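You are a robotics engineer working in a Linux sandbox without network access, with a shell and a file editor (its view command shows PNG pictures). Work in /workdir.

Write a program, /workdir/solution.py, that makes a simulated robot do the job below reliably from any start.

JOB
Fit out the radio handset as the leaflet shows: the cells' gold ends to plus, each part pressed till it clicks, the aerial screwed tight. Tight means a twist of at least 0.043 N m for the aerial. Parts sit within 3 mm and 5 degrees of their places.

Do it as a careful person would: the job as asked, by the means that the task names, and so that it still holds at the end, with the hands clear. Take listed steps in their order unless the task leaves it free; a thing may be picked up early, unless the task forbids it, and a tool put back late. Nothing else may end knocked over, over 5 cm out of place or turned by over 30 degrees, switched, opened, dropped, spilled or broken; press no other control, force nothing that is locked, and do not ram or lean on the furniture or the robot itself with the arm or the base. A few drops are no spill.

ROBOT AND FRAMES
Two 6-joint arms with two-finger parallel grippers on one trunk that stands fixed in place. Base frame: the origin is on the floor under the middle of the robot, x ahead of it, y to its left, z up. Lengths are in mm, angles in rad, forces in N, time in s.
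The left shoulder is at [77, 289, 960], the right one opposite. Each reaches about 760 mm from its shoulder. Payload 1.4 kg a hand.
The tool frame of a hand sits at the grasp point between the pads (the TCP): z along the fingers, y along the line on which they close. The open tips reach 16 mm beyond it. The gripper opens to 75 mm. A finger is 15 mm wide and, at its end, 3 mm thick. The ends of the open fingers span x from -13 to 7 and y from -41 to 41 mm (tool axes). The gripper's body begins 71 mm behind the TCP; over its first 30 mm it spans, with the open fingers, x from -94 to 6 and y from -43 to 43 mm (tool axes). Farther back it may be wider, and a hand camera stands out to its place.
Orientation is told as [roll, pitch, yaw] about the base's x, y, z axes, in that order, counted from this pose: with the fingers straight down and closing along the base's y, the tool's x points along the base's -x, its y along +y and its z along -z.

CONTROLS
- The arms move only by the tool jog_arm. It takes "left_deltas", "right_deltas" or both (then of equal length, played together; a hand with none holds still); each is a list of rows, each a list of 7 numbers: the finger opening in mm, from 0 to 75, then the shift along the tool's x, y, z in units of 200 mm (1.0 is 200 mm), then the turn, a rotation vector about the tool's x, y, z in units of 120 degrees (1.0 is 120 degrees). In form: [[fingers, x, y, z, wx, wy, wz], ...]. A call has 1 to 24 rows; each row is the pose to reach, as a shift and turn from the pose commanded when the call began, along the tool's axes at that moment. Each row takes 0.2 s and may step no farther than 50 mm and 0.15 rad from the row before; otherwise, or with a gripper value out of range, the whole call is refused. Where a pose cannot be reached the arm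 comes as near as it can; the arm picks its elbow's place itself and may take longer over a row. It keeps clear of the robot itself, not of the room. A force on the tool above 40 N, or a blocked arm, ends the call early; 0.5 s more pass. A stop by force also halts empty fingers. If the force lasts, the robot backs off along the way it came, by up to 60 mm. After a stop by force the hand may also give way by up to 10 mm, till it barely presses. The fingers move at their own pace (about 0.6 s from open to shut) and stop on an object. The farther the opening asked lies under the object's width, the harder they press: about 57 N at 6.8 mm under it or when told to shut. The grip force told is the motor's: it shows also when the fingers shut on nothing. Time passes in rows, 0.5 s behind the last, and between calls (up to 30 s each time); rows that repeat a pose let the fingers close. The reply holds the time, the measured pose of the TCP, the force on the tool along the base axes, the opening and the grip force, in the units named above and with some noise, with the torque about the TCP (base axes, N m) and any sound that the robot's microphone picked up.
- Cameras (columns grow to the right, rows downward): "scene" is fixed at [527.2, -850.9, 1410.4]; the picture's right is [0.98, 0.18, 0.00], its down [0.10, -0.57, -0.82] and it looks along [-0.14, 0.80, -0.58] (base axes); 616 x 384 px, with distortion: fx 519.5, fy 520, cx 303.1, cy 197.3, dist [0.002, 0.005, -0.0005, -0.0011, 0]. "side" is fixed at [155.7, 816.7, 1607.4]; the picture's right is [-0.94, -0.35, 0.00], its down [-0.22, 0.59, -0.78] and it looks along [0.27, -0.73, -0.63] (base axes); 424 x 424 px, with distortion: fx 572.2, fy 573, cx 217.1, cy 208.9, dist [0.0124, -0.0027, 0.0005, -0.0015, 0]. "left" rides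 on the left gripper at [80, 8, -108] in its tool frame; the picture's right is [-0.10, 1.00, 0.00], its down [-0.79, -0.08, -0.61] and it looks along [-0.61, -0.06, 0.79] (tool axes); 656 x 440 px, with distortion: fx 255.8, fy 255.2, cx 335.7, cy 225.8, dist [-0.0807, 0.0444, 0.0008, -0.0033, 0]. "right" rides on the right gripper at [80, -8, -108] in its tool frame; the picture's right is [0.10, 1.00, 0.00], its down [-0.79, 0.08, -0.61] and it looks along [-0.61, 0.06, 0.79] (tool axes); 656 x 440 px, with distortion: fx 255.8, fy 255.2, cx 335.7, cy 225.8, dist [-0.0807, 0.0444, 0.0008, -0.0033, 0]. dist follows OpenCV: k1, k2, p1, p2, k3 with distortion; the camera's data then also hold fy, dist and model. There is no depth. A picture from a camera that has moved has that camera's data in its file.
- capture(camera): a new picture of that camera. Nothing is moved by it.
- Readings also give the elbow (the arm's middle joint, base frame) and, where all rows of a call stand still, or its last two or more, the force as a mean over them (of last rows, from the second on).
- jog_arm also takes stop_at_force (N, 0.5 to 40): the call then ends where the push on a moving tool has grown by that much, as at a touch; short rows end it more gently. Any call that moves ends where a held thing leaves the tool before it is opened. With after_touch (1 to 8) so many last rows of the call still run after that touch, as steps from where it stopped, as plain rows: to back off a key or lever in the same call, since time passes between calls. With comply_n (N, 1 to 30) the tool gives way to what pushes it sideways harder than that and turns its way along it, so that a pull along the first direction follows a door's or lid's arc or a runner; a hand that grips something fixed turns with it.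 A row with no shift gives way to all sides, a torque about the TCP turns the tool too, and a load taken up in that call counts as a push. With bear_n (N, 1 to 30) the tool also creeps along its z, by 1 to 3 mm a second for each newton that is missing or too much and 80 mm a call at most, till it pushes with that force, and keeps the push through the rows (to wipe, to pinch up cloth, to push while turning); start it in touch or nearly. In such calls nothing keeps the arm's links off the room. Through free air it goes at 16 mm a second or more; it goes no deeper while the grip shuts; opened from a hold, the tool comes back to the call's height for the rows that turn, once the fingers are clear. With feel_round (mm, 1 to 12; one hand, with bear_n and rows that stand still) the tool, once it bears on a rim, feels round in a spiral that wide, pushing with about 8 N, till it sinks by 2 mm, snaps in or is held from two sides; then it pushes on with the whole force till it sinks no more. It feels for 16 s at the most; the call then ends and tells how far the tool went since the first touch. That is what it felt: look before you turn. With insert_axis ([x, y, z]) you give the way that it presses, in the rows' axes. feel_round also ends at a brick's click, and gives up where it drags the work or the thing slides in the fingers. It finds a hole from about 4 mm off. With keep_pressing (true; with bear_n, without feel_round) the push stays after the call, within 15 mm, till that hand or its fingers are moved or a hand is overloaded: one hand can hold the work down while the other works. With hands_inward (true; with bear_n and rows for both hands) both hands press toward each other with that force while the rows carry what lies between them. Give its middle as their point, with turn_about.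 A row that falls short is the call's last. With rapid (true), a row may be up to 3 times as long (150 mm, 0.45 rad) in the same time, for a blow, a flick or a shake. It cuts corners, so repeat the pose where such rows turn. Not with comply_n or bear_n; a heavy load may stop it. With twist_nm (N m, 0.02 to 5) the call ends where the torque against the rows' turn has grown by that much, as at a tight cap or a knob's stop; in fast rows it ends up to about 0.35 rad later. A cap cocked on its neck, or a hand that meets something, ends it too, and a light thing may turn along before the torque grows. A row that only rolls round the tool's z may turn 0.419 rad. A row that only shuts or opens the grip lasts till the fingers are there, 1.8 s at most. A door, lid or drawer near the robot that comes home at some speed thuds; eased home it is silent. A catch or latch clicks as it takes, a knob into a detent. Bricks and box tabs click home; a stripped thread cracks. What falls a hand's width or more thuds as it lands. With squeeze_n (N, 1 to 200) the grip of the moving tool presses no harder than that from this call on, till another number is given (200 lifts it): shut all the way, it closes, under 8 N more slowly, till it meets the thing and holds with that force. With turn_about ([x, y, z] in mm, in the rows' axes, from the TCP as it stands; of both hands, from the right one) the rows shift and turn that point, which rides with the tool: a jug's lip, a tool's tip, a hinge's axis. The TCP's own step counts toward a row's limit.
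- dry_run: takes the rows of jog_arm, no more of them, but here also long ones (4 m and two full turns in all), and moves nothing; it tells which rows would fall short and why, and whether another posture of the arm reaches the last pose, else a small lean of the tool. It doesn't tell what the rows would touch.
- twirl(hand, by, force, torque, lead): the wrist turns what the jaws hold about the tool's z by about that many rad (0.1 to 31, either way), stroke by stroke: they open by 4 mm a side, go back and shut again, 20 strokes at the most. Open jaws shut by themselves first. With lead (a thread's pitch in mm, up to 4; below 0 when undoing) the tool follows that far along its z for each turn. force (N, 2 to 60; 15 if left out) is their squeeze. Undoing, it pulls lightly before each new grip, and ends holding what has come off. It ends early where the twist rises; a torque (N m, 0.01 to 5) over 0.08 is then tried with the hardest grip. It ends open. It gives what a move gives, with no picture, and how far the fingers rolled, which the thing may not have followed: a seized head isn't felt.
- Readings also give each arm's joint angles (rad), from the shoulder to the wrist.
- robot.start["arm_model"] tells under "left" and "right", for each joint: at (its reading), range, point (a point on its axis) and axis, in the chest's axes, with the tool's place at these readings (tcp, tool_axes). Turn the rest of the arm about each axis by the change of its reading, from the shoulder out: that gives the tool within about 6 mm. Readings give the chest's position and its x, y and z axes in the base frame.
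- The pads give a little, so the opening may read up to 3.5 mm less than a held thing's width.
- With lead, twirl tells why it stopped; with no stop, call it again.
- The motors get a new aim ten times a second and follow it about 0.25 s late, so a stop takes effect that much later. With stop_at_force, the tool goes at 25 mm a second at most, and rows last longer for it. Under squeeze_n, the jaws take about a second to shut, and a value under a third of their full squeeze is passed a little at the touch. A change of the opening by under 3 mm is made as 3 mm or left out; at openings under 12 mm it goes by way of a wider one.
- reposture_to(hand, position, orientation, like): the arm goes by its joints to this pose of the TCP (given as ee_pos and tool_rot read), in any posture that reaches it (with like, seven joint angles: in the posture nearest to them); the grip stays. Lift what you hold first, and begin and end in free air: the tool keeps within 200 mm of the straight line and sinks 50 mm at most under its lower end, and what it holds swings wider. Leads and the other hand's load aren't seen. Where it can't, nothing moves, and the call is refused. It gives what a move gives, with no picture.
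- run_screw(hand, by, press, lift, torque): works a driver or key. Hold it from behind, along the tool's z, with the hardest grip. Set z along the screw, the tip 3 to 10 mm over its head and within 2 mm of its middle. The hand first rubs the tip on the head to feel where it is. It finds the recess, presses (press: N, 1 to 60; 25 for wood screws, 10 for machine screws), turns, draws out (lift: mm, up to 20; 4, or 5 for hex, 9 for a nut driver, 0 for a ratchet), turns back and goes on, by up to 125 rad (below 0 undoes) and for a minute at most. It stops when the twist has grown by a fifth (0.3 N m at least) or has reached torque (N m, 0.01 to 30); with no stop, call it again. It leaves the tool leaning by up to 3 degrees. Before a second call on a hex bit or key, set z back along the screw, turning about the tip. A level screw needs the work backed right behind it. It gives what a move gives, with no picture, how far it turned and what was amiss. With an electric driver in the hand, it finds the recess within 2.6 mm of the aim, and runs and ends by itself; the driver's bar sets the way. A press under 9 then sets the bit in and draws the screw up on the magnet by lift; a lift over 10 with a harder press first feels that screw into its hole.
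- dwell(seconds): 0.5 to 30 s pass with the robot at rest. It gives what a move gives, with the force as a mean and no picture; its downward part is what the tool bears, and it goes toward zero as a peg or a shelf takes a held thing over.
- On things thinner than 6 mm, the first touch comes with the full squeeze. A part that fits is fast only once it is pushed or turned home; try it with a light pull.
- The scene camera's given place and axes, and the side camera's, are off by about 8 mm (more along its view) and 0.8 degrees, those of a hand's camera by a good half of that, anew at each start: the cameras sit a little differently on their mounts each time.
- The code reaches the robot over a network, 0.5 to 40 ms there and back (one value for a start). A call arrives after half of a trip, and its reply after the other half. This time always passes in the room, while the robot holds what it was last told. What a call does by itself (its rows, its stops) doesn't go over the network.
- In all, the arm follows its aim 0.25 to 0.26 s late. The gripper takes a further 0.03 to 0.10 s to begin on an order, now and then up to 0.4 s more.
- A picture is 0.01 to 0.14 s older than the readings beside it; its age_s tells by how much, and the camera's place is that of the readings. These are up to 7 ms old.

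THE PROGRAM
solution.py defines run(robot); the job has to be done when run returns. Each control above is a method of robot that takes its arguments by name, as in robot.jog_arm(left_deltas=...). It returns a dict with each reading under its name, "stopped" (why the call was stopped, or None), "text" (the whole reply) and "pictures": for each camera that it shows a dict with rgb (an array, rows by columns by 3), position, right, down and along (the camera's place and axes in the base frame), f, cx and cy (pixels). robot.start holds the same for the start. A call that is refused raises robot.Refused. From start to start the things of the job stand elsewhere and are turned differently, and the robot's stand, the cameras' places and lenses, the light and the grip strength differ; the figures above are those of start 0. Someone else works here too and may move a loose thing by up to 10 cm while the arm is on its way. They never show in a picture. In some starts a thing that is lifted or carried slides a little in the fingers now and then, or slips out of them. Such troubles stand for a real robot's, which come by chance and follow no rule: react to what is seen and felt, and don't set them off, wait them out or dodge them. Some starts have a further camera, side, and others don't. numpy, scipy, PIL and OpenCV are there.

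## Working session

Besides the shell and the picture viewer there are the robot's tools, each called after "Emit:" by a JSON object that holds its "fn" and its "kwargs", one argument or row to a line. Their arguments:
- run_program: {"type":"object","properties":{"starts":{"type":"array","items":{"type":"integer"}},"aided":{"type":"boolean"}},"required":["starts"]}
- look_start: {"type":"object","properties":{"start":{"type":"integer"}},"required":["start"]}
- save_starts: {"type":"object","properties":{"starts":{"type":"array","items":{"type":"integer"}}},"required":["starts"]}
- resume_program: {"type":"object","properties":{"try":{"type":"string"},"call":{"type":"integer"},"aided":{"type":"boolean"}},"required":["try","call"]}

Start 0 reads:
clock: 0.0
left_ee_pos: [317.2, 105.0, 965.7]
left_tool_rot: [0.01, -0.009, -0.014]
left_force: [-0.8, 0.1, 0.6]
left_wrist_torque: [0.03, 0.0, 0.0]
left_width: 75.0
left_grip_force: 0.1
left_joint angles: [0.581, 0.333, 0.0, 1.489, 1.318, 1.583, 0.569]
left_elbow: [149.1, 242.1, 1209.0]
right_ee_pos: [246.5, -483.7, 962.5]
right_tool_rot: [-0.01, 0.007, -0.012]
right_force: [0.6, 0.3, 0.5]
right_wrist_torque: [-0.03, 0.0, -0.01]
right_width: 75.0
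right_grip_force: 0.1
right_joint angles: [-0.667, 0.089, 0.0, 1.803, 1.25, 1.583, -0.656]
right_elbow: [94.0, -326.9, 1223.1]
chest position: [0.1, 0.1, 960.1]
chest axes: [[1.0, 0.0, 0.0], [0.0, 1.0, 0.0], [0.0, 0.0, 1.0]]
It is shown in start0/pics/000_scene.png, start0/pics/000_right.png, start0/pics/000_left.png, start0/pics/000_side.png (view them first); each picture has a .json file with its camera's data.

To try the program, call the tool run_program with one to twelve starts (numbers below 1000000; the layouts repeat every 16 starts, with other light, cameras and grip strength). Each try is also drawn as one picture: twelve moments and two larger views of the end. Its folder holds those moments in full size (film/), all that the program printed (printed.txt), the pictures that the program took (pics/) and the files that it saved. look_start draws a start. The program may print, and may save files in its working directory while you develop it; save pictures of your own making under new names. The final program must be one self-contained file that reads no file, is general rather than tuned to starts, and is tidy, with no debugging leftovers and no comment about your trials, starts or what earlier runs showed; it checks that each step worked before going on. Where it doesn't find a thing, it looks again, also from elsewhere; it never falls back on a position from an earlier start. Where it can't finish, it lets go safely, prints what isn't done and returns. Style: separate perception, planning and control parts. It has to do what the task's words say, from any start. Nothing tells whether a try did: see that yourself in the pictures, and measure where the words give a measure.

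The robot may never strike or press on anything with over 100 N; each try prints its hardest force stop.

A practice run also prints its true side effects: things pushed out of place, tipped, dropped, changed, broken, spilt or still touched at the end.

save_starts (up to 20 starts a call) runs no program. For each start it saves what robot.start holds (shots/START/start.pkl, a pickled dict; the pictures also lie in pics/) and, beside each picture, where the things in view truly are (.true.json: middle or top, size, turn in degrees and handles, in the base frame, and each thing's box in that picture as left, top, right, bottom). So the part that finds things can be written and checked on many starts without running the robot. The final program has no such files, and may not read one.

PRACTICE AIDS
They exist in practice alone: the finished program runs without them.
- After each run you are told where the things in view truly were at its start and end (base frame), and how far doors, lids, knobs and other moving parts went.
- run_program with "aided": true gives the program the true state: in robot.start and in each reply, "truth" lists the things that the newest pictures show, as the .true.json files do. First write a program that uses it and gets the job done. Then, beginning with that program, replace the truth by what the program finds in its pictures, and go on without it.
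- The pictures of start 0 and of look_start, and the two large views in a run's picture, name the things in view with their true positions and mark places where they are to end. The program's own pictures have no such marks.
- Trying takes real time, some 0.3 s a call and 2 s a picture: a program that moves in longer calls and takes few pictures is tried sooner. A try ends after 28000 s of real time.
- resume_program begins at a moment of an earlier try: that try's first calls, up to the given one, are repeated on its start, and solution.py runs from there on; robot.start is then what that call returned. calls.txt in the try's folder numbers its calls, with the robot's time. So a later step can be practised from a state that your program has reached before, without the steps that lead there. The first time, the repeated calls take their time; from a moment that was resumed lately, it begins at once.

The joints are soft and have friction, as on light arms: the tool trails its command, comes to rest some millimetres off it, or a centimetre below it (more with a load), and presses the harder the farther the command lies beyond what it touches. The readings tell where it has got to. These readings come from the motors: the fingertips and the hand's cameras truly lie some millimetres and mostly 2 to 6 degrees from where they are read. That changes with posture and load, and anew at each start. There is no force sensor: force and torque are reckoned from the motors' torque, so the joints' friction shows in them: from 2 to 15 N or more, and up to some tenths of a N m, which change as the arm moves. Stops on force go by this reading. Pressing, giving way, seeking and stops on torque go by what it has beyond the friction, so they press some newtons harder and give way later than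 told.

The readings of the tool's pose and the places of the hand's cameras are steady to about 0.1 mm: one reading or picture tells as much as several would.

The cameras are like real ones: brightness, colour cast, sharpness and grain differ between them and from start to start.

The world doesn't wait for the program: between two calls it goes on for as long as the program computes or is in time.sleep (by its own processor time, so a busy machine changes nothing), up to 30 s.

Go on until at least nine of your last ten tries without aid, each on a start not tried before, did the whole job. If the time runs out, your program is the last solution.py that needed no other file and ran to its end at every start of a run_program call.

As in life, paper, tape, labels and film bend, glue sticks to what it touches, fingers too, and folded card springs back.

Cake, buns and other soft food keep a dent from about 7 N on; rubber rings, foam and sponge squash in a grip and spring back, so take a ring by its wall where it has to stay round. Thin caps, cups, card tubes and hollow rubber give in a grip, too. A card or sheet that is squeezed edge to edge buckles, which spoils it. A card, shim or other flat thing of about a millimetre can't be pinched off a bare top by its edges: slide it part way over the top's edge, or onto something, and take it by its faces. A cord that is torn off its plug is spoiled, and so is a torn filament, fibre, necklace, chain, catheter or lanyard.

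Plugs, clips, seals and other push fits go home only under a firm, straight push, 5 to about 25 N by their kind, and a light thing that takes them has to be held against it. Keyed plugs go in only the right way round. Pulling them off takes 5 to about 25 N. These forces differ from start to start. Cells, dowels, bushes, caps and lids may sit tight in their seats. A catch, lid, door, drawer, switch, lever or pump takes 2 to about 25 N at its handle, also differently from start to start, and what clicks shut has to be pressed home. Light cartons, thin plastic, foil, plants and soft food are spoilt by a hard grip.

```bash
cd /workdir; ls -laR . | head -50; cat start0/pics/*.json; nproc; python3 -V
```

```text
.:
total 16
drwxr-xr-x  4 agent agent 4096 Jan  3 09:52 .
drwxr-xr-x 22 root  root  4096 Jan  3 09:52 ..
drwxr-xr-x  2 agent agent 4096 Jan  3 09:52 pics
drwxr-xr-x  3 agent agent 4096 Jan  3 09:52 start0

./pics:
total 8
drwxr-xr-x 2 agent agent 4096 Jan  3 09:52 .
drwxr-xr-x 4 agent agent 4096 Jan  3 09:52 ..

./start0:
total 12
drwxr-xr-x 3 agent agent 4096 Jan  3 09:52 .
drwxr-xr-x 4 agent agent 4096 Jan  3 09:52 ..
drwxr-xr-x 2 agent agent 4096 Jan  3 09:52 pics

./start0/pics:
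total 1420
drwxr-xr-x 2 agent agent   4096 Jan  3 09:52 .
drwxr-xr-x 3 agent agent   4096 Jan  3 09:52 ..
-rw-r--r-- 1 agent agent    275 Jan  1  1970 000_left.json
-rw-r--r-- 1 agent agent 343625 Jan  1  1970 000_left.png
-rw-r--r-- 1 agent agent    276 Jan  1  1970 000_right.json
-rw-r--r-- 1 agent agent 444378 Jan  1  1970 000_right.png
-rw-r--r-- 1 agent agent    273 Jan  1  1970 000_scene.json
-rw-r--r-- 1 agent agent 326907 Jan  1  1970 000_scene.png
-rw-r--r-- 1 agent agent    276 Jan  1  1970 000_side.json
-rw-r--r-- 1 agent agent 310750 Jan  1  1970 000_side.png
{"position": [235.4, 113.5, 1071.9], "right": [0.1088, 0.994, 0.0109], "down": [0.7808, -0.0923, 0.6178], "along": [0.6151, -0.0587, -0.7863], "f": 255.8, "cx": 335.7, "cy": 225.8, "fy": 255.2, "dist": [-0.0807, 0.0444, 0.0008, -0.0033, 0], "model": "radial", "age_s": 0.038}{"position": [167.2, -489.0, 1071.3], "right": [-0.0874, 0.9962, -0.0093], "down": [0.7922, 0.0752, 0.6056], "along": [0.6039, 0.0455, -0.7957], "f": 255.8, "cx": 335.7, "cy": 225.8, "fy": 255.2, "dist": [-0.0807, 0.0444, 0.0008, -0.0033, 0], "model": "radial", "age_s": 0.03}{"position": [527.2, -850.9, 1410.4], "right": [0.9845, 0.1752, 0.0], "down": [0.1009, -0.5669, -0.8176], "along": [-0.1433, 0.8049, -0.5758], "f": 519.5, "cx": 303.1, "cy": 197.3, "fy": 520.0, "dist": [0.002, 0.005, -0.0005, -0.0011, 0], "model": "radial", "age_s": 0.029}{"position": [155.7, 816.7, 1607.4], "right": [-0.9375, -0.3481, 0.0], "down": [-0.2184, 0.5881, -0.7788], "along": [0.2711, -0.7301, -0.6273], "f": 572.2, "cx": 217.1, "cy": 208.9, "fy": 573.0, "dist": [0.0124, -0.0027, 0.0005, -0.0015, 0], "model": "radial", "age_s": 0.044}2
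Python 3.13.15
```

View /workdir/start0/pics/000_scene.png

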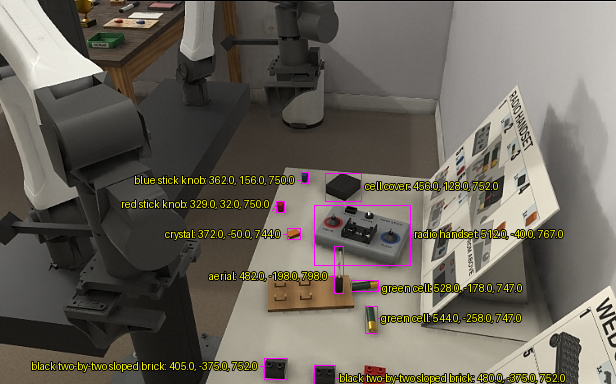

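View /workdir/start0/pics/000_right.png

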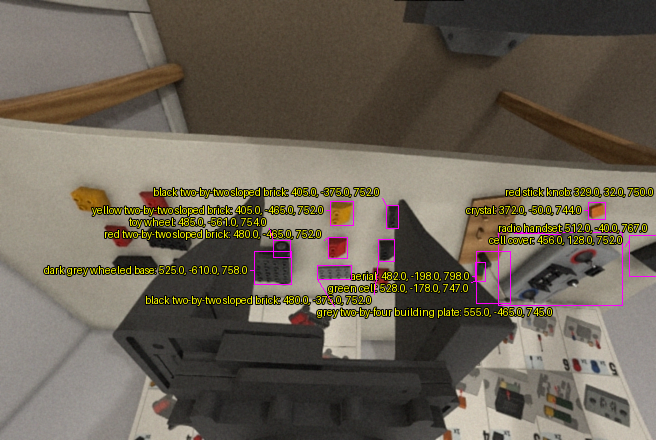

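View /workdir/start0/pics/000_left.png

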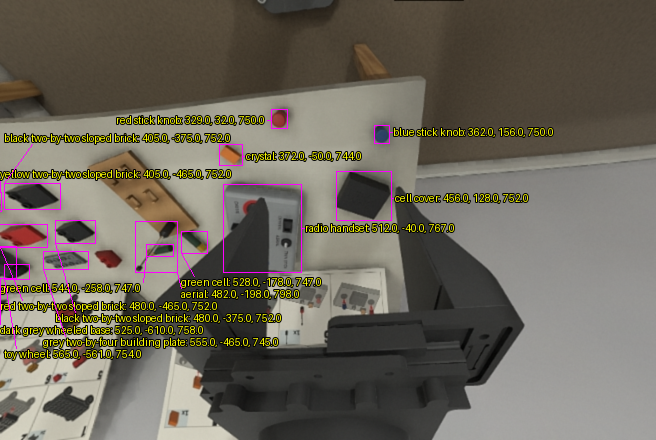

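View /workdir/start0/pics/000_side.png

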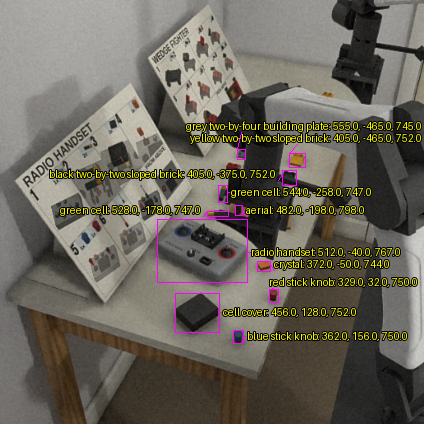

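Emit:
{"fn": "save_starts", "kwargs": {
  "starts": [0,1,2,3,4,5,6,7,8,9,10,11,12,13,14,15]
}}

```text
shots/0: start.pkl, pics/000_scene.true.json, pics/000_right.true.json, pics/000_left.true.json, pics/000_side.true.json
shots/1: start.pkl, pics/000_scene.true.json, pics/000_right.true.json, pics/000_left.true.json, pics/000_side.true.json
shots/2: start.pkl, pics/000_scene.true.json, pics/000_right.true.json, pics/000_left.true.json, pics/000_side.true.json
shots/3: start.pkl, pics/000_scene.true.json, pics/000_right.true.json, pics/000_left.true.json, pics/000_side.true.json
shots/4: start.pkl, pics/000_scene.true.json, pics/000_right.true.json, pics/000_left.true.json, pics/000_side.true.json
shots/5: start.pkl, pics/000_scene.true.json, pics/000_right.true.json, pics/000_left.true.json, pics/000_side.true.json
shots/6: start.pkl, pics/000_scene.true.json, pics/000_right.true.json, pics/000_left.true.json, pics/000_side.true.json
shots/7: start.pkl, pics/000_scene.true.json, pics/000_right.true.json, pics/000_left.true.json, pics/000_side.true.json
shots/8: start.pkl, pics/000_scene.true.json, pics/000_right.true.json, pics/000_left.true.json, pics/000_side.true.json
shots/9: start.pkl, pics/000_scene.true.json, pics/000_right.true.json, pics/000_left.true.json, pics/000_side.true.json
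shots/10: start.pkl, pics/000_scene.true.json, pics/000_right.true.json, pics/000_left.true.json, pics/000_side.true.json
shots/11: start.pkl, pics/000_scene.true.json, pics/000_right.true.json, pics/000_left.true.json, pics/000_side.true.json
shots/12: start.pkl, pics/000_scene.true.json, pics/000_right.true.json, pics/000_left.true.json, pics/000_side.true.json
shots/13: start.pkl, pics/000_scene.true.json, pics/000_right.true.json, pics/000_left.true.json, pics/000_side.true.json
shots/14: start.pkl, pics/000_scene.true.json, pics/000_right.true.json, pics/000_left.true.json, pics/000_side.true.json
shots/15: start.pkl, pics/000_scene.true.json, pics/000_right.true.json, pics/000_left.true.json, pics/000_side.true.json
```

```bash
cd /workdir; ls -R shots/0; cat shots/0/pics/000_scene.true.json; python3 -c "
import pickle
d=pickle.load(open('shots/0/start.pkl','rb'))
for k,v in d.items():
    if k!='pictures': print(k,repr(v))
for k,v in d['pictures'].items(): print(k,{a:(b if a!='rgb' else b.shape) for a,b in v.items()})
"; pip list 2>/dev/null
```

```text
shots/0:
pics
start.pkl

shots/0/pics:
000_left.json
000_left.png
000_left.true.json
000_right.json
000_right.png
000_right.true.json
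000_scene.json
000_scene.png
000_scene.true.json
000_side.json
000_side.png
000_side.true.json
{"time_s": 0.0, "things": [{"name": "radio handset", "centre": [512.0, -40.0, 767.0], "size": [170.0, 112.0, 54.0], "yaw": -15.0, "tilt": 0, "foot_top_z": [740.0, 794.0], "box": [314, 205, 410, 265]}, {"name": "green cell", "centre": [528.0, -178.0, 747.0], "size": [50.0, 14.0, 14.0], "yaw": 19.0, "tilt": 0, "foot_top_z": [740.0, 754.0], "box": [351, 280, 378, 291]}, {"name": "green cell", "centre": [544.0, -258.0, 747.0], "size": [50.0, 14.0, 14.0], "yaw": -81.0, "tilt": 76, "foot_top_z": [739.0, 756.0], "box": [365, 306, 377, 333]}, {"name": "cell cover", "centre": [456.0, 128.0, 752.0], "size": [65.0, 54.0, 23.0], "yaw": 62.0, "tilt": 0, "foot_top_z": [740.0, 763.0], "box": [325, 173, 361, 201]}, {"name": "crystal", "centre": [372.0, -50.0, 744.0], "size": [16.0, 8.0, 24.0], "yaw": 130.0, "tilt": 90, "foot_top_z": [740.0, 748.0], "box": [287, 228, 300, 239]}, {"name": "red stick knob", "centre": [329.0, 32.0, 750.0], "size": [18.0, 18.0, 20.0], "yaw": 69.0, "tilt": 0, "foot_top_z": [740.0, 760.0], "box": [276, 201, 284, 212]}, {"name": "blue stick knob", "centre": [362.0, 156.0, 750.0], "size": [18.0, 18.0, 20.0], "yaw": 93.0, "tilt": 0, "foot_top_z": [740.0, 760.0], "box": [301, 172, 308, 183]}, {"name": "aerial", "centre": [482.0, -198.0, 798.0], "size": [15.0, 15.0, 100.0], "yaw": -77.0, "tilt": 0, "foot_top_z": [748.0, 848.0], "box": [334, 246, 343, 293]}, {"name": "yellow two-by-two sloped brick", "centre": [405.0, -465.0, 752.0], "size": [32.0, 32.0, 23.0], "yaw": 87.0, "tilt": 0, "foot_top_z": [740.0, 763.0]}, {"name": "black two-by-two sloped brick", "centre": [405.0, -375.0, 752.0], "size": [32.0, 32.0, 23.0], "yaw": 94.0, "tilt": 0, "foot_top_z": [740.0, 763.0], "box":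 [264, 358, 287, 379]}, {"name": "red two-by-two sloped brick", "centre": [480.0, -465.0, 752.0], "size": [32.0, 32.0, 23.0], "yaw": 92.0, "tilt": 0, "foot_top_z": [740.0, 763.0]}, {"name": "toy wheel", "centre": [485.0, -561.0, 754.0], "moves": "turns", "axis": [1.0, 0.0, 0.0], "pivot": [485.0, -561.0, 754.0], "now": 0.0, "shut_open": [0.0, 360.0]}, {"name": "black two-by-two sloped brick", "centre": [480.0, -375.0, 752.0], "size": [32.0, 32.0, 23.0], "yaw": 97.0, "tilt": 0, "foot_top_z": [740.0, 763.0], "box": [314, 365, 335, 386]}, {"name": "dark grey wheeled base", "centre": [525.0, -610.0, 758.0], "size": [128.0, 90.0, 36.0], "yaw": -90.0, "tilt": 0, "foot_top_z": [740.0, 776.0]}, {"name": "grey two-by-four building plate", "centre": [555.0, -465.0, 745.0], "size": [64.0, 32.0, 11.0], "yaw": -82.0, "tilt": 0, "foot_top_z": [740.0, 751.0]}, {"name": "toy wheel", "centre": [565.0, -561.0, 754.0], "moves": "turns", "axis": [1.0, 0.0, 0.0], "pivot": [565.0, -561.0, 754.0], "now": 0.0, "shut_open": [0.0, 360.0]}]}stopped None
text 'clock: 0.0\nleft_ee_pos: [317.2, 105.0, 965.7]\nleft_tool_rot: [0.01, -0.009, -0.014]\nleft_force: [-0.8, 0.1, 0.6]\nleft_wrist_torque: [0.03, 0.0, 0.0]\nleft_width: 75.0\nleft_grip_force: 0.1\nleft_joint angles: [0.581, 0.333, 0.0, 1.489, 1.318, 1.583, 0.569]\nleft_elbow: [149.1, 242.1, 1209.0]\nright_ee_pos: [246.5, -483.7, 962.5]\nright_tool_rot: [-0.01, 0.007, -0.012]\nright_force: [0.6, 0.3, 0.5]\nright_wrist_torque: [-0.03, 0.0, -0.01]\nright_width: 75.0\nright_grip_force: 0.1\nright_joint angles: [-0.667, 0.089, 0.0, 1.803, 1.25, 1.583, -0.656]\nright_elbow: [94.0, -326.9, 1223.1]\nchest position: [0.1, 0.1, 960.1]\nchest axes: [[1.0, 0.0, 0.0], [0.0, 1.0, 0.0], [0.0, 0.0, 1.0]]'
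clock 0.0
left_ee_pos [317.2, 105.0, 965.7]
left_tool_rot [0.01, -0.009, -0.014]
left_force [-0.8, 0.1, 0.6]
left_wrist_torque [0.03, 0.0, 0.0]
left_width 75.0
left_grip_force 0.1
left_joint angles [0.581, 0.333, 0.0, 1.489, 1.318, 1.583, 0.569]
left_elbow [149.1, 242.1, 1209.0]
right_ee_pos [246.5, -483.7, 962.5]
right_tool_rot [-0.01, 0.007, -0.012]
right_force [0.6, 0.3, 0.5]
right_wrist_torque [-0.03, 0.0, -0.01]
right_width 75.0
right_grip_force 0.1
right_joint angles [-0.667, 0.089, 0.0, 1.803, 1.25, 1.583, -0.656]
right_elbow [94.0, -326.9, 1223.1]
chest position [0.1, 0.1, 960.1]
chest axes [[1.0, 0.0, 0.0], [0.0, 1.0, 0.0], [0.0, 0.0, 1.0]]
arm_model {'left': {'at': [0.58189, 0.33336, 0.0, 1.48929, 1.31703, 1.58354, 0.56845], 'range': [[-2.58309, 3.01942], [-1.53589, 2.05949], [0.0, 0.0], [0.03491, 3.05433], [-1.53589, 1.53589], [0.03491, 3.10669], [-2.05949, 2.05949]], 'point': [[60.0, 300.0, -40.9], [76.7, 289.0, 0.0], [76.7, 289.0, 0.0], [148.9, 241.5, 249.5], [359.6, 102.9, 246.5], [392.7, 81.1, 172.6], [360.0, 103.2, 137.2]], 'axis': [[0.0, 0.0, -1.0], [0.5496, 0.8355, 0.0], [0.0, 0.0, 0.0], [0.5496, 0.8355, 0.0], [0.5496, 0.8355, 0.0], [0.8355, -0.5496, 0.0018], [-0.0086, -0.0097, 0.9999]], 'slides': [False, False, False, False, False, False, False], 'tcp': [317.2, 105.0, 5.8], 'tool_axes': [[-0.9999, 0.0135, -0.0084], [0.0134, 0.9999, 0.0098], [0.0086, 0.0097, -0.9999]]}, 'right': {'at': [-0.66706, 0.08901, 0.0, 1.80275, 1.24931, 1.58354, -0.65537], 'range': [[-2.58309, 3.01942], [-1.53589, 2.05949], [0.0, 0.0], [0.03491, 3.05433], [-1.53589, 1.53589], [0.03491, 3.10669], [-2.05949, 2.05949]], 'point': [[60.0, -300.0, -40.9], [75.7, -312.4, 0.0], [75.7, -312.4, 0.0], [94.2, -326.9, 263.0], [291.7, -482.4, 242.6], [322.7, -506.9, 168.6], [291.4, -482.8, 133.3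]], 'axis': [[0.0, 0.0, 1.0], [0.6187, 0.7856, 0.0], [0.0, 0.0, 0.0], [0.6187, 0.7856, 0.0], [0.6187, 0.7856, 0.0], [-0.7856, 0.6187, -0.0005], [-0.0075, -0.0103, -0.9999]], 'slides': [False, False, False, False, False, False, False], 'tcp': [246.5, -483.7, 2.6], 'tool_axes': [[-0.9999, 0.0117, 0.0074], [0.0116, 0.9999, -0.0104], [-0.0075, -0.0103, -0.9999]]}}
scene {'position': array([ 527.2, -850.9, 1410.4]), 'right': array([0.9845, 0.1752, 0.    ]), 'down': array([ 0.1009, -0.5669, -0.8176]), 'along': array([-0.1433,  0.8049, -0.5758]), 'f': 519.5, 'cx': 303.1, 'cy': 197.3, 'fy': 520.0, 'dist': array([ 0.002 ,  0.005 , -0.0005, -0.0011,  0.    ]), 'model': 'radial', 'age_s': 0.029, 'rgb': (384, 616, 3)}
right {'position': array([ 167.2, -489. , 1071.3]), 'right': array([-0.0874,  0.9962, -0.0093]), 'down': array([0.7922, 0.0752, 0.6056]), 'along': array([ 0.6039,  0.0455, -0.7957]), 'f': 255.8, 'cx': 335.7, 'cy': 225.8, 'fy': 255.2, 'dist': array([-0.0807,  0.0444,  0.0008, -0.0033,  0.    ]), 'model': 'radial', 'age_s': 0.03, 'rgb': (440, 656, 3)}
left {'position': array([ 235.4,  113.5, 1071.9]), 'right': array([0.1088, 0.994 , 0.0109]), 'down': array([ 0.7808, -0.0923,  0.6178]), 'along': array([ 0.6151, -0.0587, -0.7863]), 'f': 255.8, 'cx': 335.7, 'cy': 225.8, 'fy': 255.2, 'dist': array([-0.0807,  0.0444,  0.0008, -0.0033,  0.    ]), 'model': 'radial', 'age_s': 0.038, 'rgb': (440, 656, 3)}
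side {'position': array([ 155.7,  816.7, 1607.4]), 'right': array([-0.9375, -0.3481,  0.    ]), 'down': array([-0.2184,  0.5881, -0.7788]), 'along': array([ 0.2711, -0.7301, -0.6273]), 'f': 572.2, 'cx': 217.1, 'cy': 208.9, 'fy': 573.0, 'dist': array([ 0.0124, -0.0027,  0.0005, -0.0015,  0.    ]), 'model': 'radial', 'age_s': 0.044, 'rgb': (424, 424, 3)}
```

```bash
cd /workdir; mkdir -p tools tmp; cat > tools/ld.py <<'E'
import pickle, json, numpy as np, cv2, glob
def start(i): return pickle.load(open(f'/workdir/shots/{i}/start.pkl','rb'))
def truth(i):
    out={}
    for f in sorted(glob.glob(f'/workdir/shots/{i}/pics/*.true.json')):
        for t in json.load(open(f))['things']:
            out[(t['name'],tuple(t['centre']))]=t
    return list(out.values())
def sv(name,rgb,s=1):
    if s!=1: rgb=cv2.resize(rgb,None,fx=s,fy=s,interpolation=cv2.INTER_CUBIC)
    cv2.imwrite('/workdir/tmp/'+name+'.png',rgb[...,::-1])
E
cat > /tmp/a.py <<'E'
import sys; sys.path.insert(0,'/workdir/tools')
from ld import *
for i in range(16):
    s=start(i)
    print('---',i,s['left_ee_pos'],s['right_ee_pos'],s['chest position'],{k:v['rgb'].shape for k,v in s['pictures'].items()}, s['pictures']['scene']['position'])
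    for t in truth(i):
        if 'brick' in t['name'] or 'wheel' in t['name'] or 'plate' in t['name']: continue
        print('   ',t['name'],t['centre'],t.get('size'),t.get('yaw'),t.get('tilt'),t.get('foot_top_z'))
E
python3 /tmp/a.py; python3 -c "import scipy,cv2,numpy;print(scipy.__version__,cv2.__version__,numpy.__version__)"; python3 -c "import matplotlib"; python3 -c "import mujoco"; python3 -c "import torch"; which gcc
```

```text
--- 0 [317.2, 105.0, 965.7] [246.5, -483.7, 962.5] [0.1, 0.1, 960.1] {'scene': (384, 616, 3), 'right': (440, 656, 3), 'left': (440, 656, 3), 'side': (424, 424, 3)} [ 527.2 -850.9 1410.4]
    radio handset [512.0, -40.0, 767.0] [170.0, 112.0, 54.0] -15.0 0 [740.0, 794.0]
    green cell [528.0, -178.0, 747.0] [50.0, 14.0, 14.0] 19.0 0 [740.0, 754.0]
    green cell [544.0, -258.0, 747.0] [50.0, 14.0, 14.0] -81.0 76 [739.0, 756.0]
    cell cover [456.0, 128.0, 752.0] [65.0, 54.0, 23.0] 62.0 0 [740.0, 763.0]
    crystal [372.0, -50.0, 744.0] [16.0, 8.0, 24.0] 130.0 90 [740.0, 748.0]
    red stick knob [329.0, 32.0, 750.0] [18.0, 18.0, 20.0] 69.0 0 [740.0, 760.0]
    blue stick knob [362.0, 156.0, 750.0] [18.0, 18.0, 20.0] 93.0 0 [740.0, 760.0]
    aerial [482.0, -198.0, 798.0] [15.0, 15.0, 100.0] -77.0 0 [748.0, 848.0]
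--- 1 [311.2, 245.9, 1008.6] [298.8, -404.7, 994.4] [-0.1, -0.1, 959.8] {'scene': (384, 616, 3), 'right': (440, 656, 3), 'left': (440, 656, 3), 'side': (424, 424, 3)} [ 670.1  522.7 1526.8]
    radio handset [522.0, 122.0, 767.0] [170.0, 112.0, 54.0] -148.0 0 [740.0, 794.0]
    green cell [470.0, -12.0, 752.0] [50.0, 14.0, 14.0] -93.0 13 [740.0, 765.0]
    green cell [447.0, -125.0, 747.0] [50.0, 14.0, 14.0] 16.0 0 [740.0, 754.0]
    cell cover [352.0, 49.0, 752.0] [65.0, 54.0, 23.0] 43.0 0 [740.0, 763.0]
    crystal [346.0, 222.0, 744.0] [16.0, 8.0, 24.0] -102.0 90 [740.0, 748.0]
    red stick knob [389.0, 289.0, 750.0] [18.0, 18.0, 20.0] 104.0 0 [740.0, 760.0]
    blue stick knob [544.0, 309.0, 750.0] [18.0, 18.0, 20.0] 7.0 0 [740.0, 760.0]
    aerial [492.0, -62.0, 798.0] [15.0, 15.0, 100.0] -90.0 0 [748.0, 848.0]
--- 2 [313.7, 113.3, 965.8] [307.2, -124.4, 996.7] [-0.1, -0.1, 960.0] {'scene': (384, 616, 3), 'right': (440, 656, 3), 'left': (440, 656, 3), 'side': (424, 424, 3)} [ 787.1 -698.8 1303. ]
    radio handset [477.0, -79.0, 767.0] [170.0, 112.0, 54.0] 149.0 0 [740.0, 794.0]
    green cell [627.0, 7.0, 747.0] [50.0, 14.0, 14.0] -23.0 77 [739.0, 756.0]
    green cell [354.0, 1.0, 747.0] [50.0, 14.0, 14.0] -66.0 0 [740.0, 754.0]
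    cell cover [548.0, 58.0, 752.0] [65.0, 54.0, 23.0] -26.0 0 [740.0, 763.0]
    crystal [421.0, 90.0, 744.0] [16.0, 8.0, 24.0] -153.0 90 [740.0, 748.0]
    red stick knob [446.0, 167.0, 750.0] [18.0, 18.0, 20.0] 113.0 0 [740.0, 760.0]
    blue stick knob [361.0, 63.0, 750.0] [18.0, 18.0, 20.0] -59.0 0 [740.0, 760.0]
    aerial [689.0, -168.0, 798.0] [15.0, 15.0, 100.0] -49.0 0 [748.0, 848.0]
    cell holder [650.0, -203.0, 750.0] [76.0, 150.0, 20.0] -49.0 0 [740.0, 759.0]
    leaflet [735.0, 156.0, 873.0] [420.0, 193.0, 265.0] -40.0 0 [740.0, 1005.0]
--- 3 [345.3, 192.9, 965.1] [318.7, -92.7, 965.4] [0.1, 0.0, 960.1] {'scene': (384, 616, 3), 'right': (440, 656, 3), 'left': (440, 656, 3), 'side': (424, 424, 3)} [ 713.5  532.2 1531.3]
    radio handset [481.0, 114.0, 767.0] [170.0, 112.0, 54.0] 8.0 0 [740.0, 794.0]
    green cell [631.0, -17.0, 747.0] [50.0, 14.0, 14.0] 33.0 73 [738.0, 756.0]
    green cell [500.0, -134.0, 747.0] [50.0, 14.0, 14.0] -143.0 0 [740.0, 754.0]
    cell cover [609.0, 294.0, 752.0] [65.0, 54.0, 23.0] 11.0 0 [740.0, 763.0]
    crystal [394.0, 237.0, 744.0] [16.0, 8.0, 24.0] 71.0 90 [740.0, 748.0]
    red stick knob [559.0, 220.0, 750.0] [18.0, 18.0, 20.0] 79.0 0 [740.0, 760.0]
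    blue stick knob [655.0, 172.0, 750.0] [18.0, 18.0, 20.0] 148.0 0 [740.0, 760.0]
    aerial [523.0, -34.0, 798.0] [15.0, 15.0, 100.0] -77.0 0 [748.0, 848.0]
    cell holder [472.0, -45.0, 750.0] [76.0, 150.0, 20.0] -77.0 0 [740.0, 759.0]
--- 4 [291.5, 162.5, 1012.8] [314.2, -111.0, 992.5] [-0.1, -0.2, 959.9] {'scene': (384, 616, 3), 'right': (440, 656, 3), 'left': (440, 656, 3), 'side': (424, 424, 3)} [ 263.4  642.6 1382.9]
    radio handset [479.0, -11.0, 767.0] [170.0, 112.0, 54.0] 2.0 0 [740.0, 794.0]
    green cell [612.0, -224.0, 747.0] [50.0, 14.0, 14.0] 29.0 90 [740.0, 754.0]
    green cell [464.0, -132.0, 747.0] [50.0, 14.0, 14.0] -8.0 45 [737.0, 757.0]
    cell cover [570.0, 140.0, 752.0] [65.0, 54.0, 23.0] 147.0 0 [740.0, 763.0]
    crystal [433.0, 95.0, 744.0] [16.0, 8.0, 24.0] 85.0 90 [740.0, 748.0]
    red stick knob [495.0, 205.0, 750.0] [18.0, 18.0, 20.0] 173.0 0 [740.0, 760.0]
    blue stick knob [660.0, 227.0, 750.0] [18.0, 18.0, 20.0] -169.0 0 [740.0, 760.0]
    aerial [527.0, -192.0, 798.0] [15.0, 15.0, 100.0] -97.0 0 [748.0, 848.0]
    cell holder [475.0, -186.0, 750.0] [76.0, 150.0, 20.0] -97.0 0 [740.0, 759.0]
--- 5 [303.7, 136.3, 966.0] [311.4, -132.2, 971.2] [0.1, -0.1, 959.9] {'scene': (384, 616, 3), 'right': (440, 656, 3), 'left': (440, 656, 3), 'side': (424, 424, 3)} [ 137.2 -664.3 1376.9]
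    radio handset [522.0, -74.0, 767.0] [170.0, 112.0, 54.0] 138.0 0 [740.0, 794.0]
    green cell [580.0, -223.0, 747.0] [50.0, 14.0, 14.0] 60.0 76 [739.0, 756.0]
    green cell [495.0, 74.0, 747.0] [50.0, 14.0, 14.0] 86.0 0 [740.0, 754.0]
    cell cover [351.0, -141.0, 752.0] [65.0, 54.0, 23.0] -96.0 0 [740.0, 763.0]
    crystal [367.0, 20.0, 744.0] [16.0, 8.0, 24.0] -94.0 90 [740.0, 748.0]
    red stick knob [351.0, -52.0, 750.0] [18.0, 18.0, 20.0] 26.0 0 [740.0, 760.0]
    blue stick knob [434.0, 84.0, 750.0] [18.0, 18.0, 20.0] 114.0 0 [740.0, 760.0]
    aerial [497.0, -245.0, 798.0] [15.0, 15.0, 100.0] -76.0 0 [748.0, 848.0]
    cell holder [446.0, -258.0, 750.0] [76.0, 150.0, 20.0] -76.0 0 [740.0, 759.0]
    leaflet [740.0, -111.0, 873.0] [420.0, 193.0, 265.0] -91.0 0 [740.0, 1005.0]
--- 6 [316.9, 97.3, 966.1] [296.3, -153.1, 1001.5] [-0.0, 0.1, 960.1] {'scene': (384, 616, 3), 'right': (440, 656, 3), 'left': (440, 656, 3), 'side': (424, 424, 3)} [ 301.9 -667.9 1370.3]
    radio handset [530.0, 129.0, 767.0] [170.0, 112.0, 54.0] 90.0 0 [740.0, 794.0]
    green cell [696.0, -34.0, 747.0] [50.0, 14.0, 14.0] -13.0 67 [738.0, 756.0]
    green cell [519.0, -234.0, 747.0] [50.0, 14.0, 14.0] 137.0 0 [740.0, 754.0]
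    cell cover [680.0, 84.0, 752.0] [65.0, 54.0, 23.0] 71.0 0 [740.0, 763.0]
    crystal [442.0, 65.0, 744.0] [16.0, 8.0, 24.0] -10.0 90 [740.0, 748.0]
    red stick knob [435.0, 198.0, 750.0] [18.0, 18.0, 20.0] 172.0 0 [740.0, 760.0]
    blue stick knob [491.0, -165.0, 750.0] [18.0, 18.0, 20.0] 108.0 0 [740.0, 760.0]
    aerial [591.0, -49.0, 798.0] [15.0, 15.0, 100.0] -81.0 0 [748.0, 848.0]
    cell holder [539.0, -57.0, 750.0] [76.0, 150.0, 20.0] -81.0 0 [740.0, 759.0]
--- 7 [338.0, 204.7, 964.9] [273.5, -441.3, 962.4] [-0.0, 0.0, 959.9] {'scene': (384, 616, 3), 'right': (440, 656, 3), 'left': (440, 656, 3), 'side': (424, 424, 3)} [ 277.4 -589.2 1574.7]
    radio handset [473.0, 34.0, 767.0] [170.0, 112.0, 54.0] -89.0 0 [740.0, 794.0]
    green cell [571.0, -97.0, 747.0] [50.0, 14.0, 14.0] 107.0 90 [740.0, 754.0]
    green cell [590.0, -185.0, 747.0] [50.0, 14.0, 14.0] 145.0 0 [740.0, 754.0]
    cell cover [594.0, 117.0, 752.0] [65.0, 54.0, 23.0] -159.0 0 [740.0, 763.0]
    crystal [519.0, 188.0, 744.0] [16.0, 8.0, 24.0] -29.0 90 [740.0, 748.0]
    red stick knob [392.0, 255.0, 750.0] [18.0, 18.0, 20.0] -147.0 0 [740.0, 760.0]
    blue stick knob [430.0, 161.0, 750.0] [18.0, 18.0, 20.0] -45.0 0 [740.0, 760.0]
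    aerial [525.0, -133.0, 798.0] [15.0, 15.0, 100.0] -90.0 0 [748.0, 848.0]
--- 8 [320.2, 239.8, 968.6] [259.9, -78.6, 992.6] [-0.1, -0.2, 960.1] {'scene': (384, 616, 3), 'right': (440, 656, 3), 'left': (440, 656, 3), 'side': (424, 424, 3)} [ 256.6  699.  1318.5]
    radio handset [433.0, 53.0, 767.0] [170.0, 112.0, 54.0] -86.0 0 [740.0, 794.0]
    green cell [618.0, 7.0, 747.0] [50.0, 14.0, 14.0] 82.0 90 [740.0, 754.0]
    green cell [599.0, 83.0, 747.0] [50.0, 14.0, 14.0] -134.0 0 [740.0, 754.0]
    cell cover [386.0, 208.0, 752.0] [65.0, 54.0, 23.0] 85.0 0 [740.0, 763.0]
    crystal [485.0, 185.0, 744.0] [16.0, 8.0, 24.0] 42.0 90 [740.0, 748.0]
    red stick knob [549.0, -35.0, 750.0] [18.0, 18.0, 20.0] -169.0 0 [740.0, 760.0]
    blue stick knob [523.0, 110.0, 750.0] [18.0, 18.0, 20.0] -114.0 0 [740.0, 760.0]
    aerial [471.0, -90.0, 798.0] [15.0, 15.0, 100.0] -90.0 0 [748.0, 848.0]
    cell holder [419.0, -90.0, 750.0] [76.0, 150.0, 20.0] -90.0 0 [740.0, 759.0]
--- 9 [303.0, 140.0, 967.0] [253.0, -476.7, 962.6] [0.1, -0.2, 960.0] {'scene': (384, 616, 3), 'right': (440, 656, 3), 'left': (440, 656, 3), 'side': (424, 424, 3)} [ 443.5 -819.8 1457.6]
    radio handset [490.0, -35.0, 767.0] [170.0, 112.0, 54.0] -174.0 0 [740.0, 794.0]
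    green cell [617.0, -245.0, 747.0] [50.0, 14.0, 14.0] -139.0 74 [738.0, 756.0]
    green cell [413.0, -303.0, 747.0] [50.0, 14.0, 14.0] 174.0 0 [740.0, 754.0]
    cell cover [612.0, 108.0, 752.0] [65.0, 54.0, 23.0] 169.0 0 [740.0, 763.0]
    crystal [484.0, 147.0, 744.0] [16.0, 8.0, 24.0] 34.0 90 [740.0, 748.0]
    red stick knob [398.0, 132.0, 750.0] [18.0, 18.0, 20.0] -85.0 0 [740.0, 760.0]
    blue stick knob [507.0, 77.0, 750.0] [18.0, 18.0, 20.0] -156.0 0 [740.0, 760.0]
    aerial [639.0, -173.0, 798.0] [15.0, 15.0, 100.0] -89.0 0 [748.0, 848.0]
--- 10 [262.3, 66.4, 1002.8] [244.5, -487.5, 963.6] [0.0, -0.1, 960.2] {'scene': (384, 616, 3), 'right': (440, 656, 3), 'left': (440, 656, 3), 'side': (424, 424, 3)} [ 214.1  410.6 1491.6]
    radio handset [516.0, -98.0, 767.0] [170.0, 112.0, 54.0] 137.0 0 [740.0, 794.0]
    green cell [513.0, -336.0, 747.0] [50.0, 14.0, 14.0] -165.0 74 [739.0, 756.0]
    green cell [636.0, -264.0, 747.0] [50.0, 14.0, 14.0] 52.0 0 [740.0, 754.0]
    cell cover [511.0, 108.0, 752.0] [65.0, 54.0, 23.0] -116.0 0 [740.0, 763.0]
    crystal [587.0, 43.0, 744.0] [16.0, 8.0, 24.0] 63.0 90 [740.0, 748.0]
    red stick knob [393.0, 60.0, 750.0] [18.0, 18.0, 20.0] -17.0 0 [740.0, 760.0]
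    blue stick knob [421.0, 126.0, 750.0] [18.0, 18.0, 20.0] 66.0 0 [740.0, 760.0]
    aerial [541.0, -274.0, 798.0] [15.0, 15.0, 100.0] -97.0 0 [748.0, 848.0]
    cell holder [489.0, -267.0, 750.0] [76.0, 150.0, 20.0] -97.0 0 [740.0, 759.0]
--- 11 [295.2, 159.5, 1021.7] [268.1, -53.0, 964.6] [0.0, -0.0, 960.0] {'scene': (384, 616, 3), 'right': (440, 656, 3), 'left': (440, 656, 3), 'side': (424, 424, 3)} [ 173.8  724.5 1305.6]
    radio handset [441.0, 97.0, 767.0] [170.0, 112.0, 54.0] 179.0 0 [740.0, 794.0]
    green cell [506.0, -156.0, 747.0] [50.0, 14.0, 14.0] 157.0 95 [740.0, 755.0]
    green cell [360.0, 11.0, 747.0] [50.0, 14.0, 14.0] 141.0 107 [738.0, 756.0]
    cell cover [573.0, 220.0, 752.0] [65.0, 54.0, 23.0] -74.0 0 [740.0, 763.0]
    crystal [496.0, 194.0, 744.0] [16.0, 8.0, 24.0] -125.0 90 [740.0, 748.0]
    red stick knob [579.0, 89.0, 750.0] [18.0, 18.0, 20.0] 128.0 0 [740.0, 760.0]
    blue stick knob [341.0, -54.0, 750.0] [18.0, 18.0, 20.0] 119.0 0 [740.0, 760.0]
    aerial [546.0, -112.0, 798.0] [15.0, 15.0, 100.0] -117.0 0 [748.0, 848.0]
    cell holder [500.0, -88.0, 750.0] [76.0, 150.0, 20.0] -117.0 0 [740.0, 759.0]
--- 12 [290.4, 165.9, 1002.3] [320.8, -86.4, 965.1] [0.1, -0.1, 960.0] {'scene': (384, 616, 3), 'right': (440, 656, 3), 'left': (440, 656, 3), 'side': (424, 424, 3)} [-284.3 -146.8 1345.3]
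    radio handset [345.0, 84.0, 767.0] [170.0, 112.0, 54.0] -147.0 0 [740.0, 794.0]
    green cell [466.0, -96.0, 747.0] [50.0, 14.0, 14.0] 112.0 90 [740.0, 754.0]
    green cell [300.0, -202.0, 747.0] [50.0, 14.0, 14.0] -60.0 0 [740.0, 754.0]
    cell cover [521.0, 26.0, 752.0] [65.0, 54.0, 23.0] -53.0 0 [740.0, 763.0]
    crystal [551.0, 187.0, 744.0] [16.0, 8.0, 24.0] -166.0 90 [740.0, 748.0]
    red stick knob [538.0, 143.0, 750.0] [18.0, 18.0, 20.0] 30.0 0 [740.0, 760.0]
    blue stick knob [620.0, 81.0, 750.0] [18.0, 18.0, 20.0] 153.0 0 [740.0, 760.0]
    aerial [293.0, -89.0, 798.0] [15.0, 15.0, 100.0] -137.0 0 [748.0, 848.0]
    cell holder [257.0, -51.0, 750.0] [76.0, 150.0, 20.0] -137.0 0 [740.0, 759.0]
    leaflet [614.0, -150.0, 873.0] [420.0, 193.0, 265.0] -137.0 0 [740.0, 1005.0]
--- 13 [290.2, 268.0, 963.6] [298.8, -402.2, 960.2] [-0.0, -0.1, 960.1] {'scene': (384, 616, 3), 'right': (440, 656, 3), 'left': (440, 656, 3), 'side': (424, 424, 3)} [ 710.5 -721.2 1373.5]
    radio handset [455.0, 110.0, 767.0] [170.0, 112.0, 54.0] -90.0 0 [740.0, 794.0]
    green cell [595.0, -16.0, 747.0] [50.0, 14.0, 14.0] 80.0 105 [739.0, 756.0]
    green cell [382.0, -3.0, 747.0] [50.0, 14.0, 14.0] -161.0 0 [740.0, 754.0]
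    cell cover [575.0, 86.0, 752.0] [65.0, 54.0, 23.0] -170.0 0 [740.0, 763.0]
    crystal [347.0, 275.0, 744.0] [16.0, 8.0, 24.0] 98.0 90 [740.0, 748.0]
    red stick knob [498.0, 254.0, 750.0] [18.0, 18.0, 20.0] -41.0 0 [740.0, 760.0]
    blue stick knob [342.0, 68.0, 750.0] [18.0, 18.0, 20.0] -90.0 0 [740.0, 760.0]
    aerial [514.0, -124.0, 798.0] [15.0, 15.0, 100.0] -112.0 0 [748.0, 848.0]
--- 14 [311.1, 114.7, 964.8] [311.6, -112.2, 964.4] [0.0, 0.0, 959.9] {'scene': (384, 616, 3), 'right': (440, 656, 3), 'left': (440, 656, 3), 'side': (424, 424, 3)} [ 496.8  508.8 1603. ]
    radio handset [469.0, 9.0, 767.0] [170.0, 112.0, 54.0] -80.0 0 [740.0, 794.0]
    green cell [621.0, -68.0, 747.0] [50.0, 14.0, 14.0] 102.0 72 [738.0, 756.0]
    green cell [625.0, -181.0, 747.0] [50.0, 14.0, 14.0] -158.0 0 [740.0, 754.0]
    cell cover [602.0, 96.0, 752.0] [65.0, 54.0, 23.0] 102.0 0 [740.0, 763.0]
    crystal [368.0, 63.0, 744.0] [16.0, 8.0, 24.0] -11.0 90 [740.0, 748.0]
    red stick knob [533.0, 244.0, 750.0] [18.0, 18.0, 20.0] 14.0 0 [740.0, 760.0]
    blue stick knob [445.0, 133.0, 750.0] [18.0, 18.0, 20.0] -122.0 0 [740.0, 760.0]
    aerial [518.0, -165.0, 798.0] [15.0, 15.0, 100.0] -92.0 0 [748.0, 848.0]
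    cell holder [466.0, -163.0, 750.0] [76.0, 150.0, 20.0] -92.0 0 [740.0, 759.0]
--- 15 [313.6, 243.5, 1013.5] [282.6, -428.5, 961.2] [0.1, -0.1, 960.1] {'scene': (384, 616, 3), 'right': (440, 656, 3), 'left': (440, 656, 3), 'side': (424, 424, 3)} [ 510.6 -762.7 1396.2]
    radio handset [540.0, 68.0, 767.0] [170.0, 112.0, 54.0] 171.0 0 [740.0, 794.0]
    green cell [400.0, -134.0, 747.0] [50.0, 14.0, 14.0] 150.0 40 [737.0, 757.0]
    green cell [623.0, -112.0, 747.0] [50.0, 14.0, 14.0] -175.0 0 [740.0, 754.0]
    cell cover [537.0, 215.0, 752.0] [65.0, 54.0, 23.0] 58.0 0 [740.0, 763.0]
    crystal [448.0, 199.0, 744.0] [16.0, 8.0, 24.0] 170.0 90 [740.0, 748.0]
    red stick knob [392.0, 268.0, 750.0] [18.0, 18.0, 20.0] -140.0 0 [740.0, 760.0]
    blue stick knob [406.0, 185.0, 750.0] [18.0, 18.0, 20.0] 175.0 0 [740.0, 760.0]
    aerial [506.0, -57.0, 798.0] [15.0, 15.0, 100.0] -79.0 0 [748.0, 848.0]
1.16.1 4.12.0 2.3.5Traceback (most recent call last):
  File "<string>", line 1, in <module>
    import matplotlib
ModuleNotFoundError: No module named 'matplotlib'
Traceback (most recent call last):
  File "<string>", line 1, in <module>
    import torch
ModuleNotFoundError: No module named 'torch'
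which: no gcc in (/usr/local/sbin:/usr/local/bin:/usr/sbin:/usr/bin:/sbin:/bin)
```

```bash
cd /workdir; cat > /tmp/a.py <<'E'
import sys; sys.path.insert(0,'/workdir/tools')
from ld import *
for cam in ['scene','side','left','right']:
  for g in range(2):
    ims=[start(i)['pictures'][cam]['rgb'] for i in range(g*8,g*8+8)]
    if cam=='side':
        sv(f'{cam}{g}',np.vstack([np.hstack(ims[:4]),np.hstack(ims[4:])]))
    else:
        ims.append(ims[0]*0)
        sv(f'{cam}{g}',np.vstack([np.hstack(ims[:3]),np.hstack(ims[3:6]),np.hstack(ims[6:])]))
E
python3 /tmp/a.py
```

```text
(no output)
```

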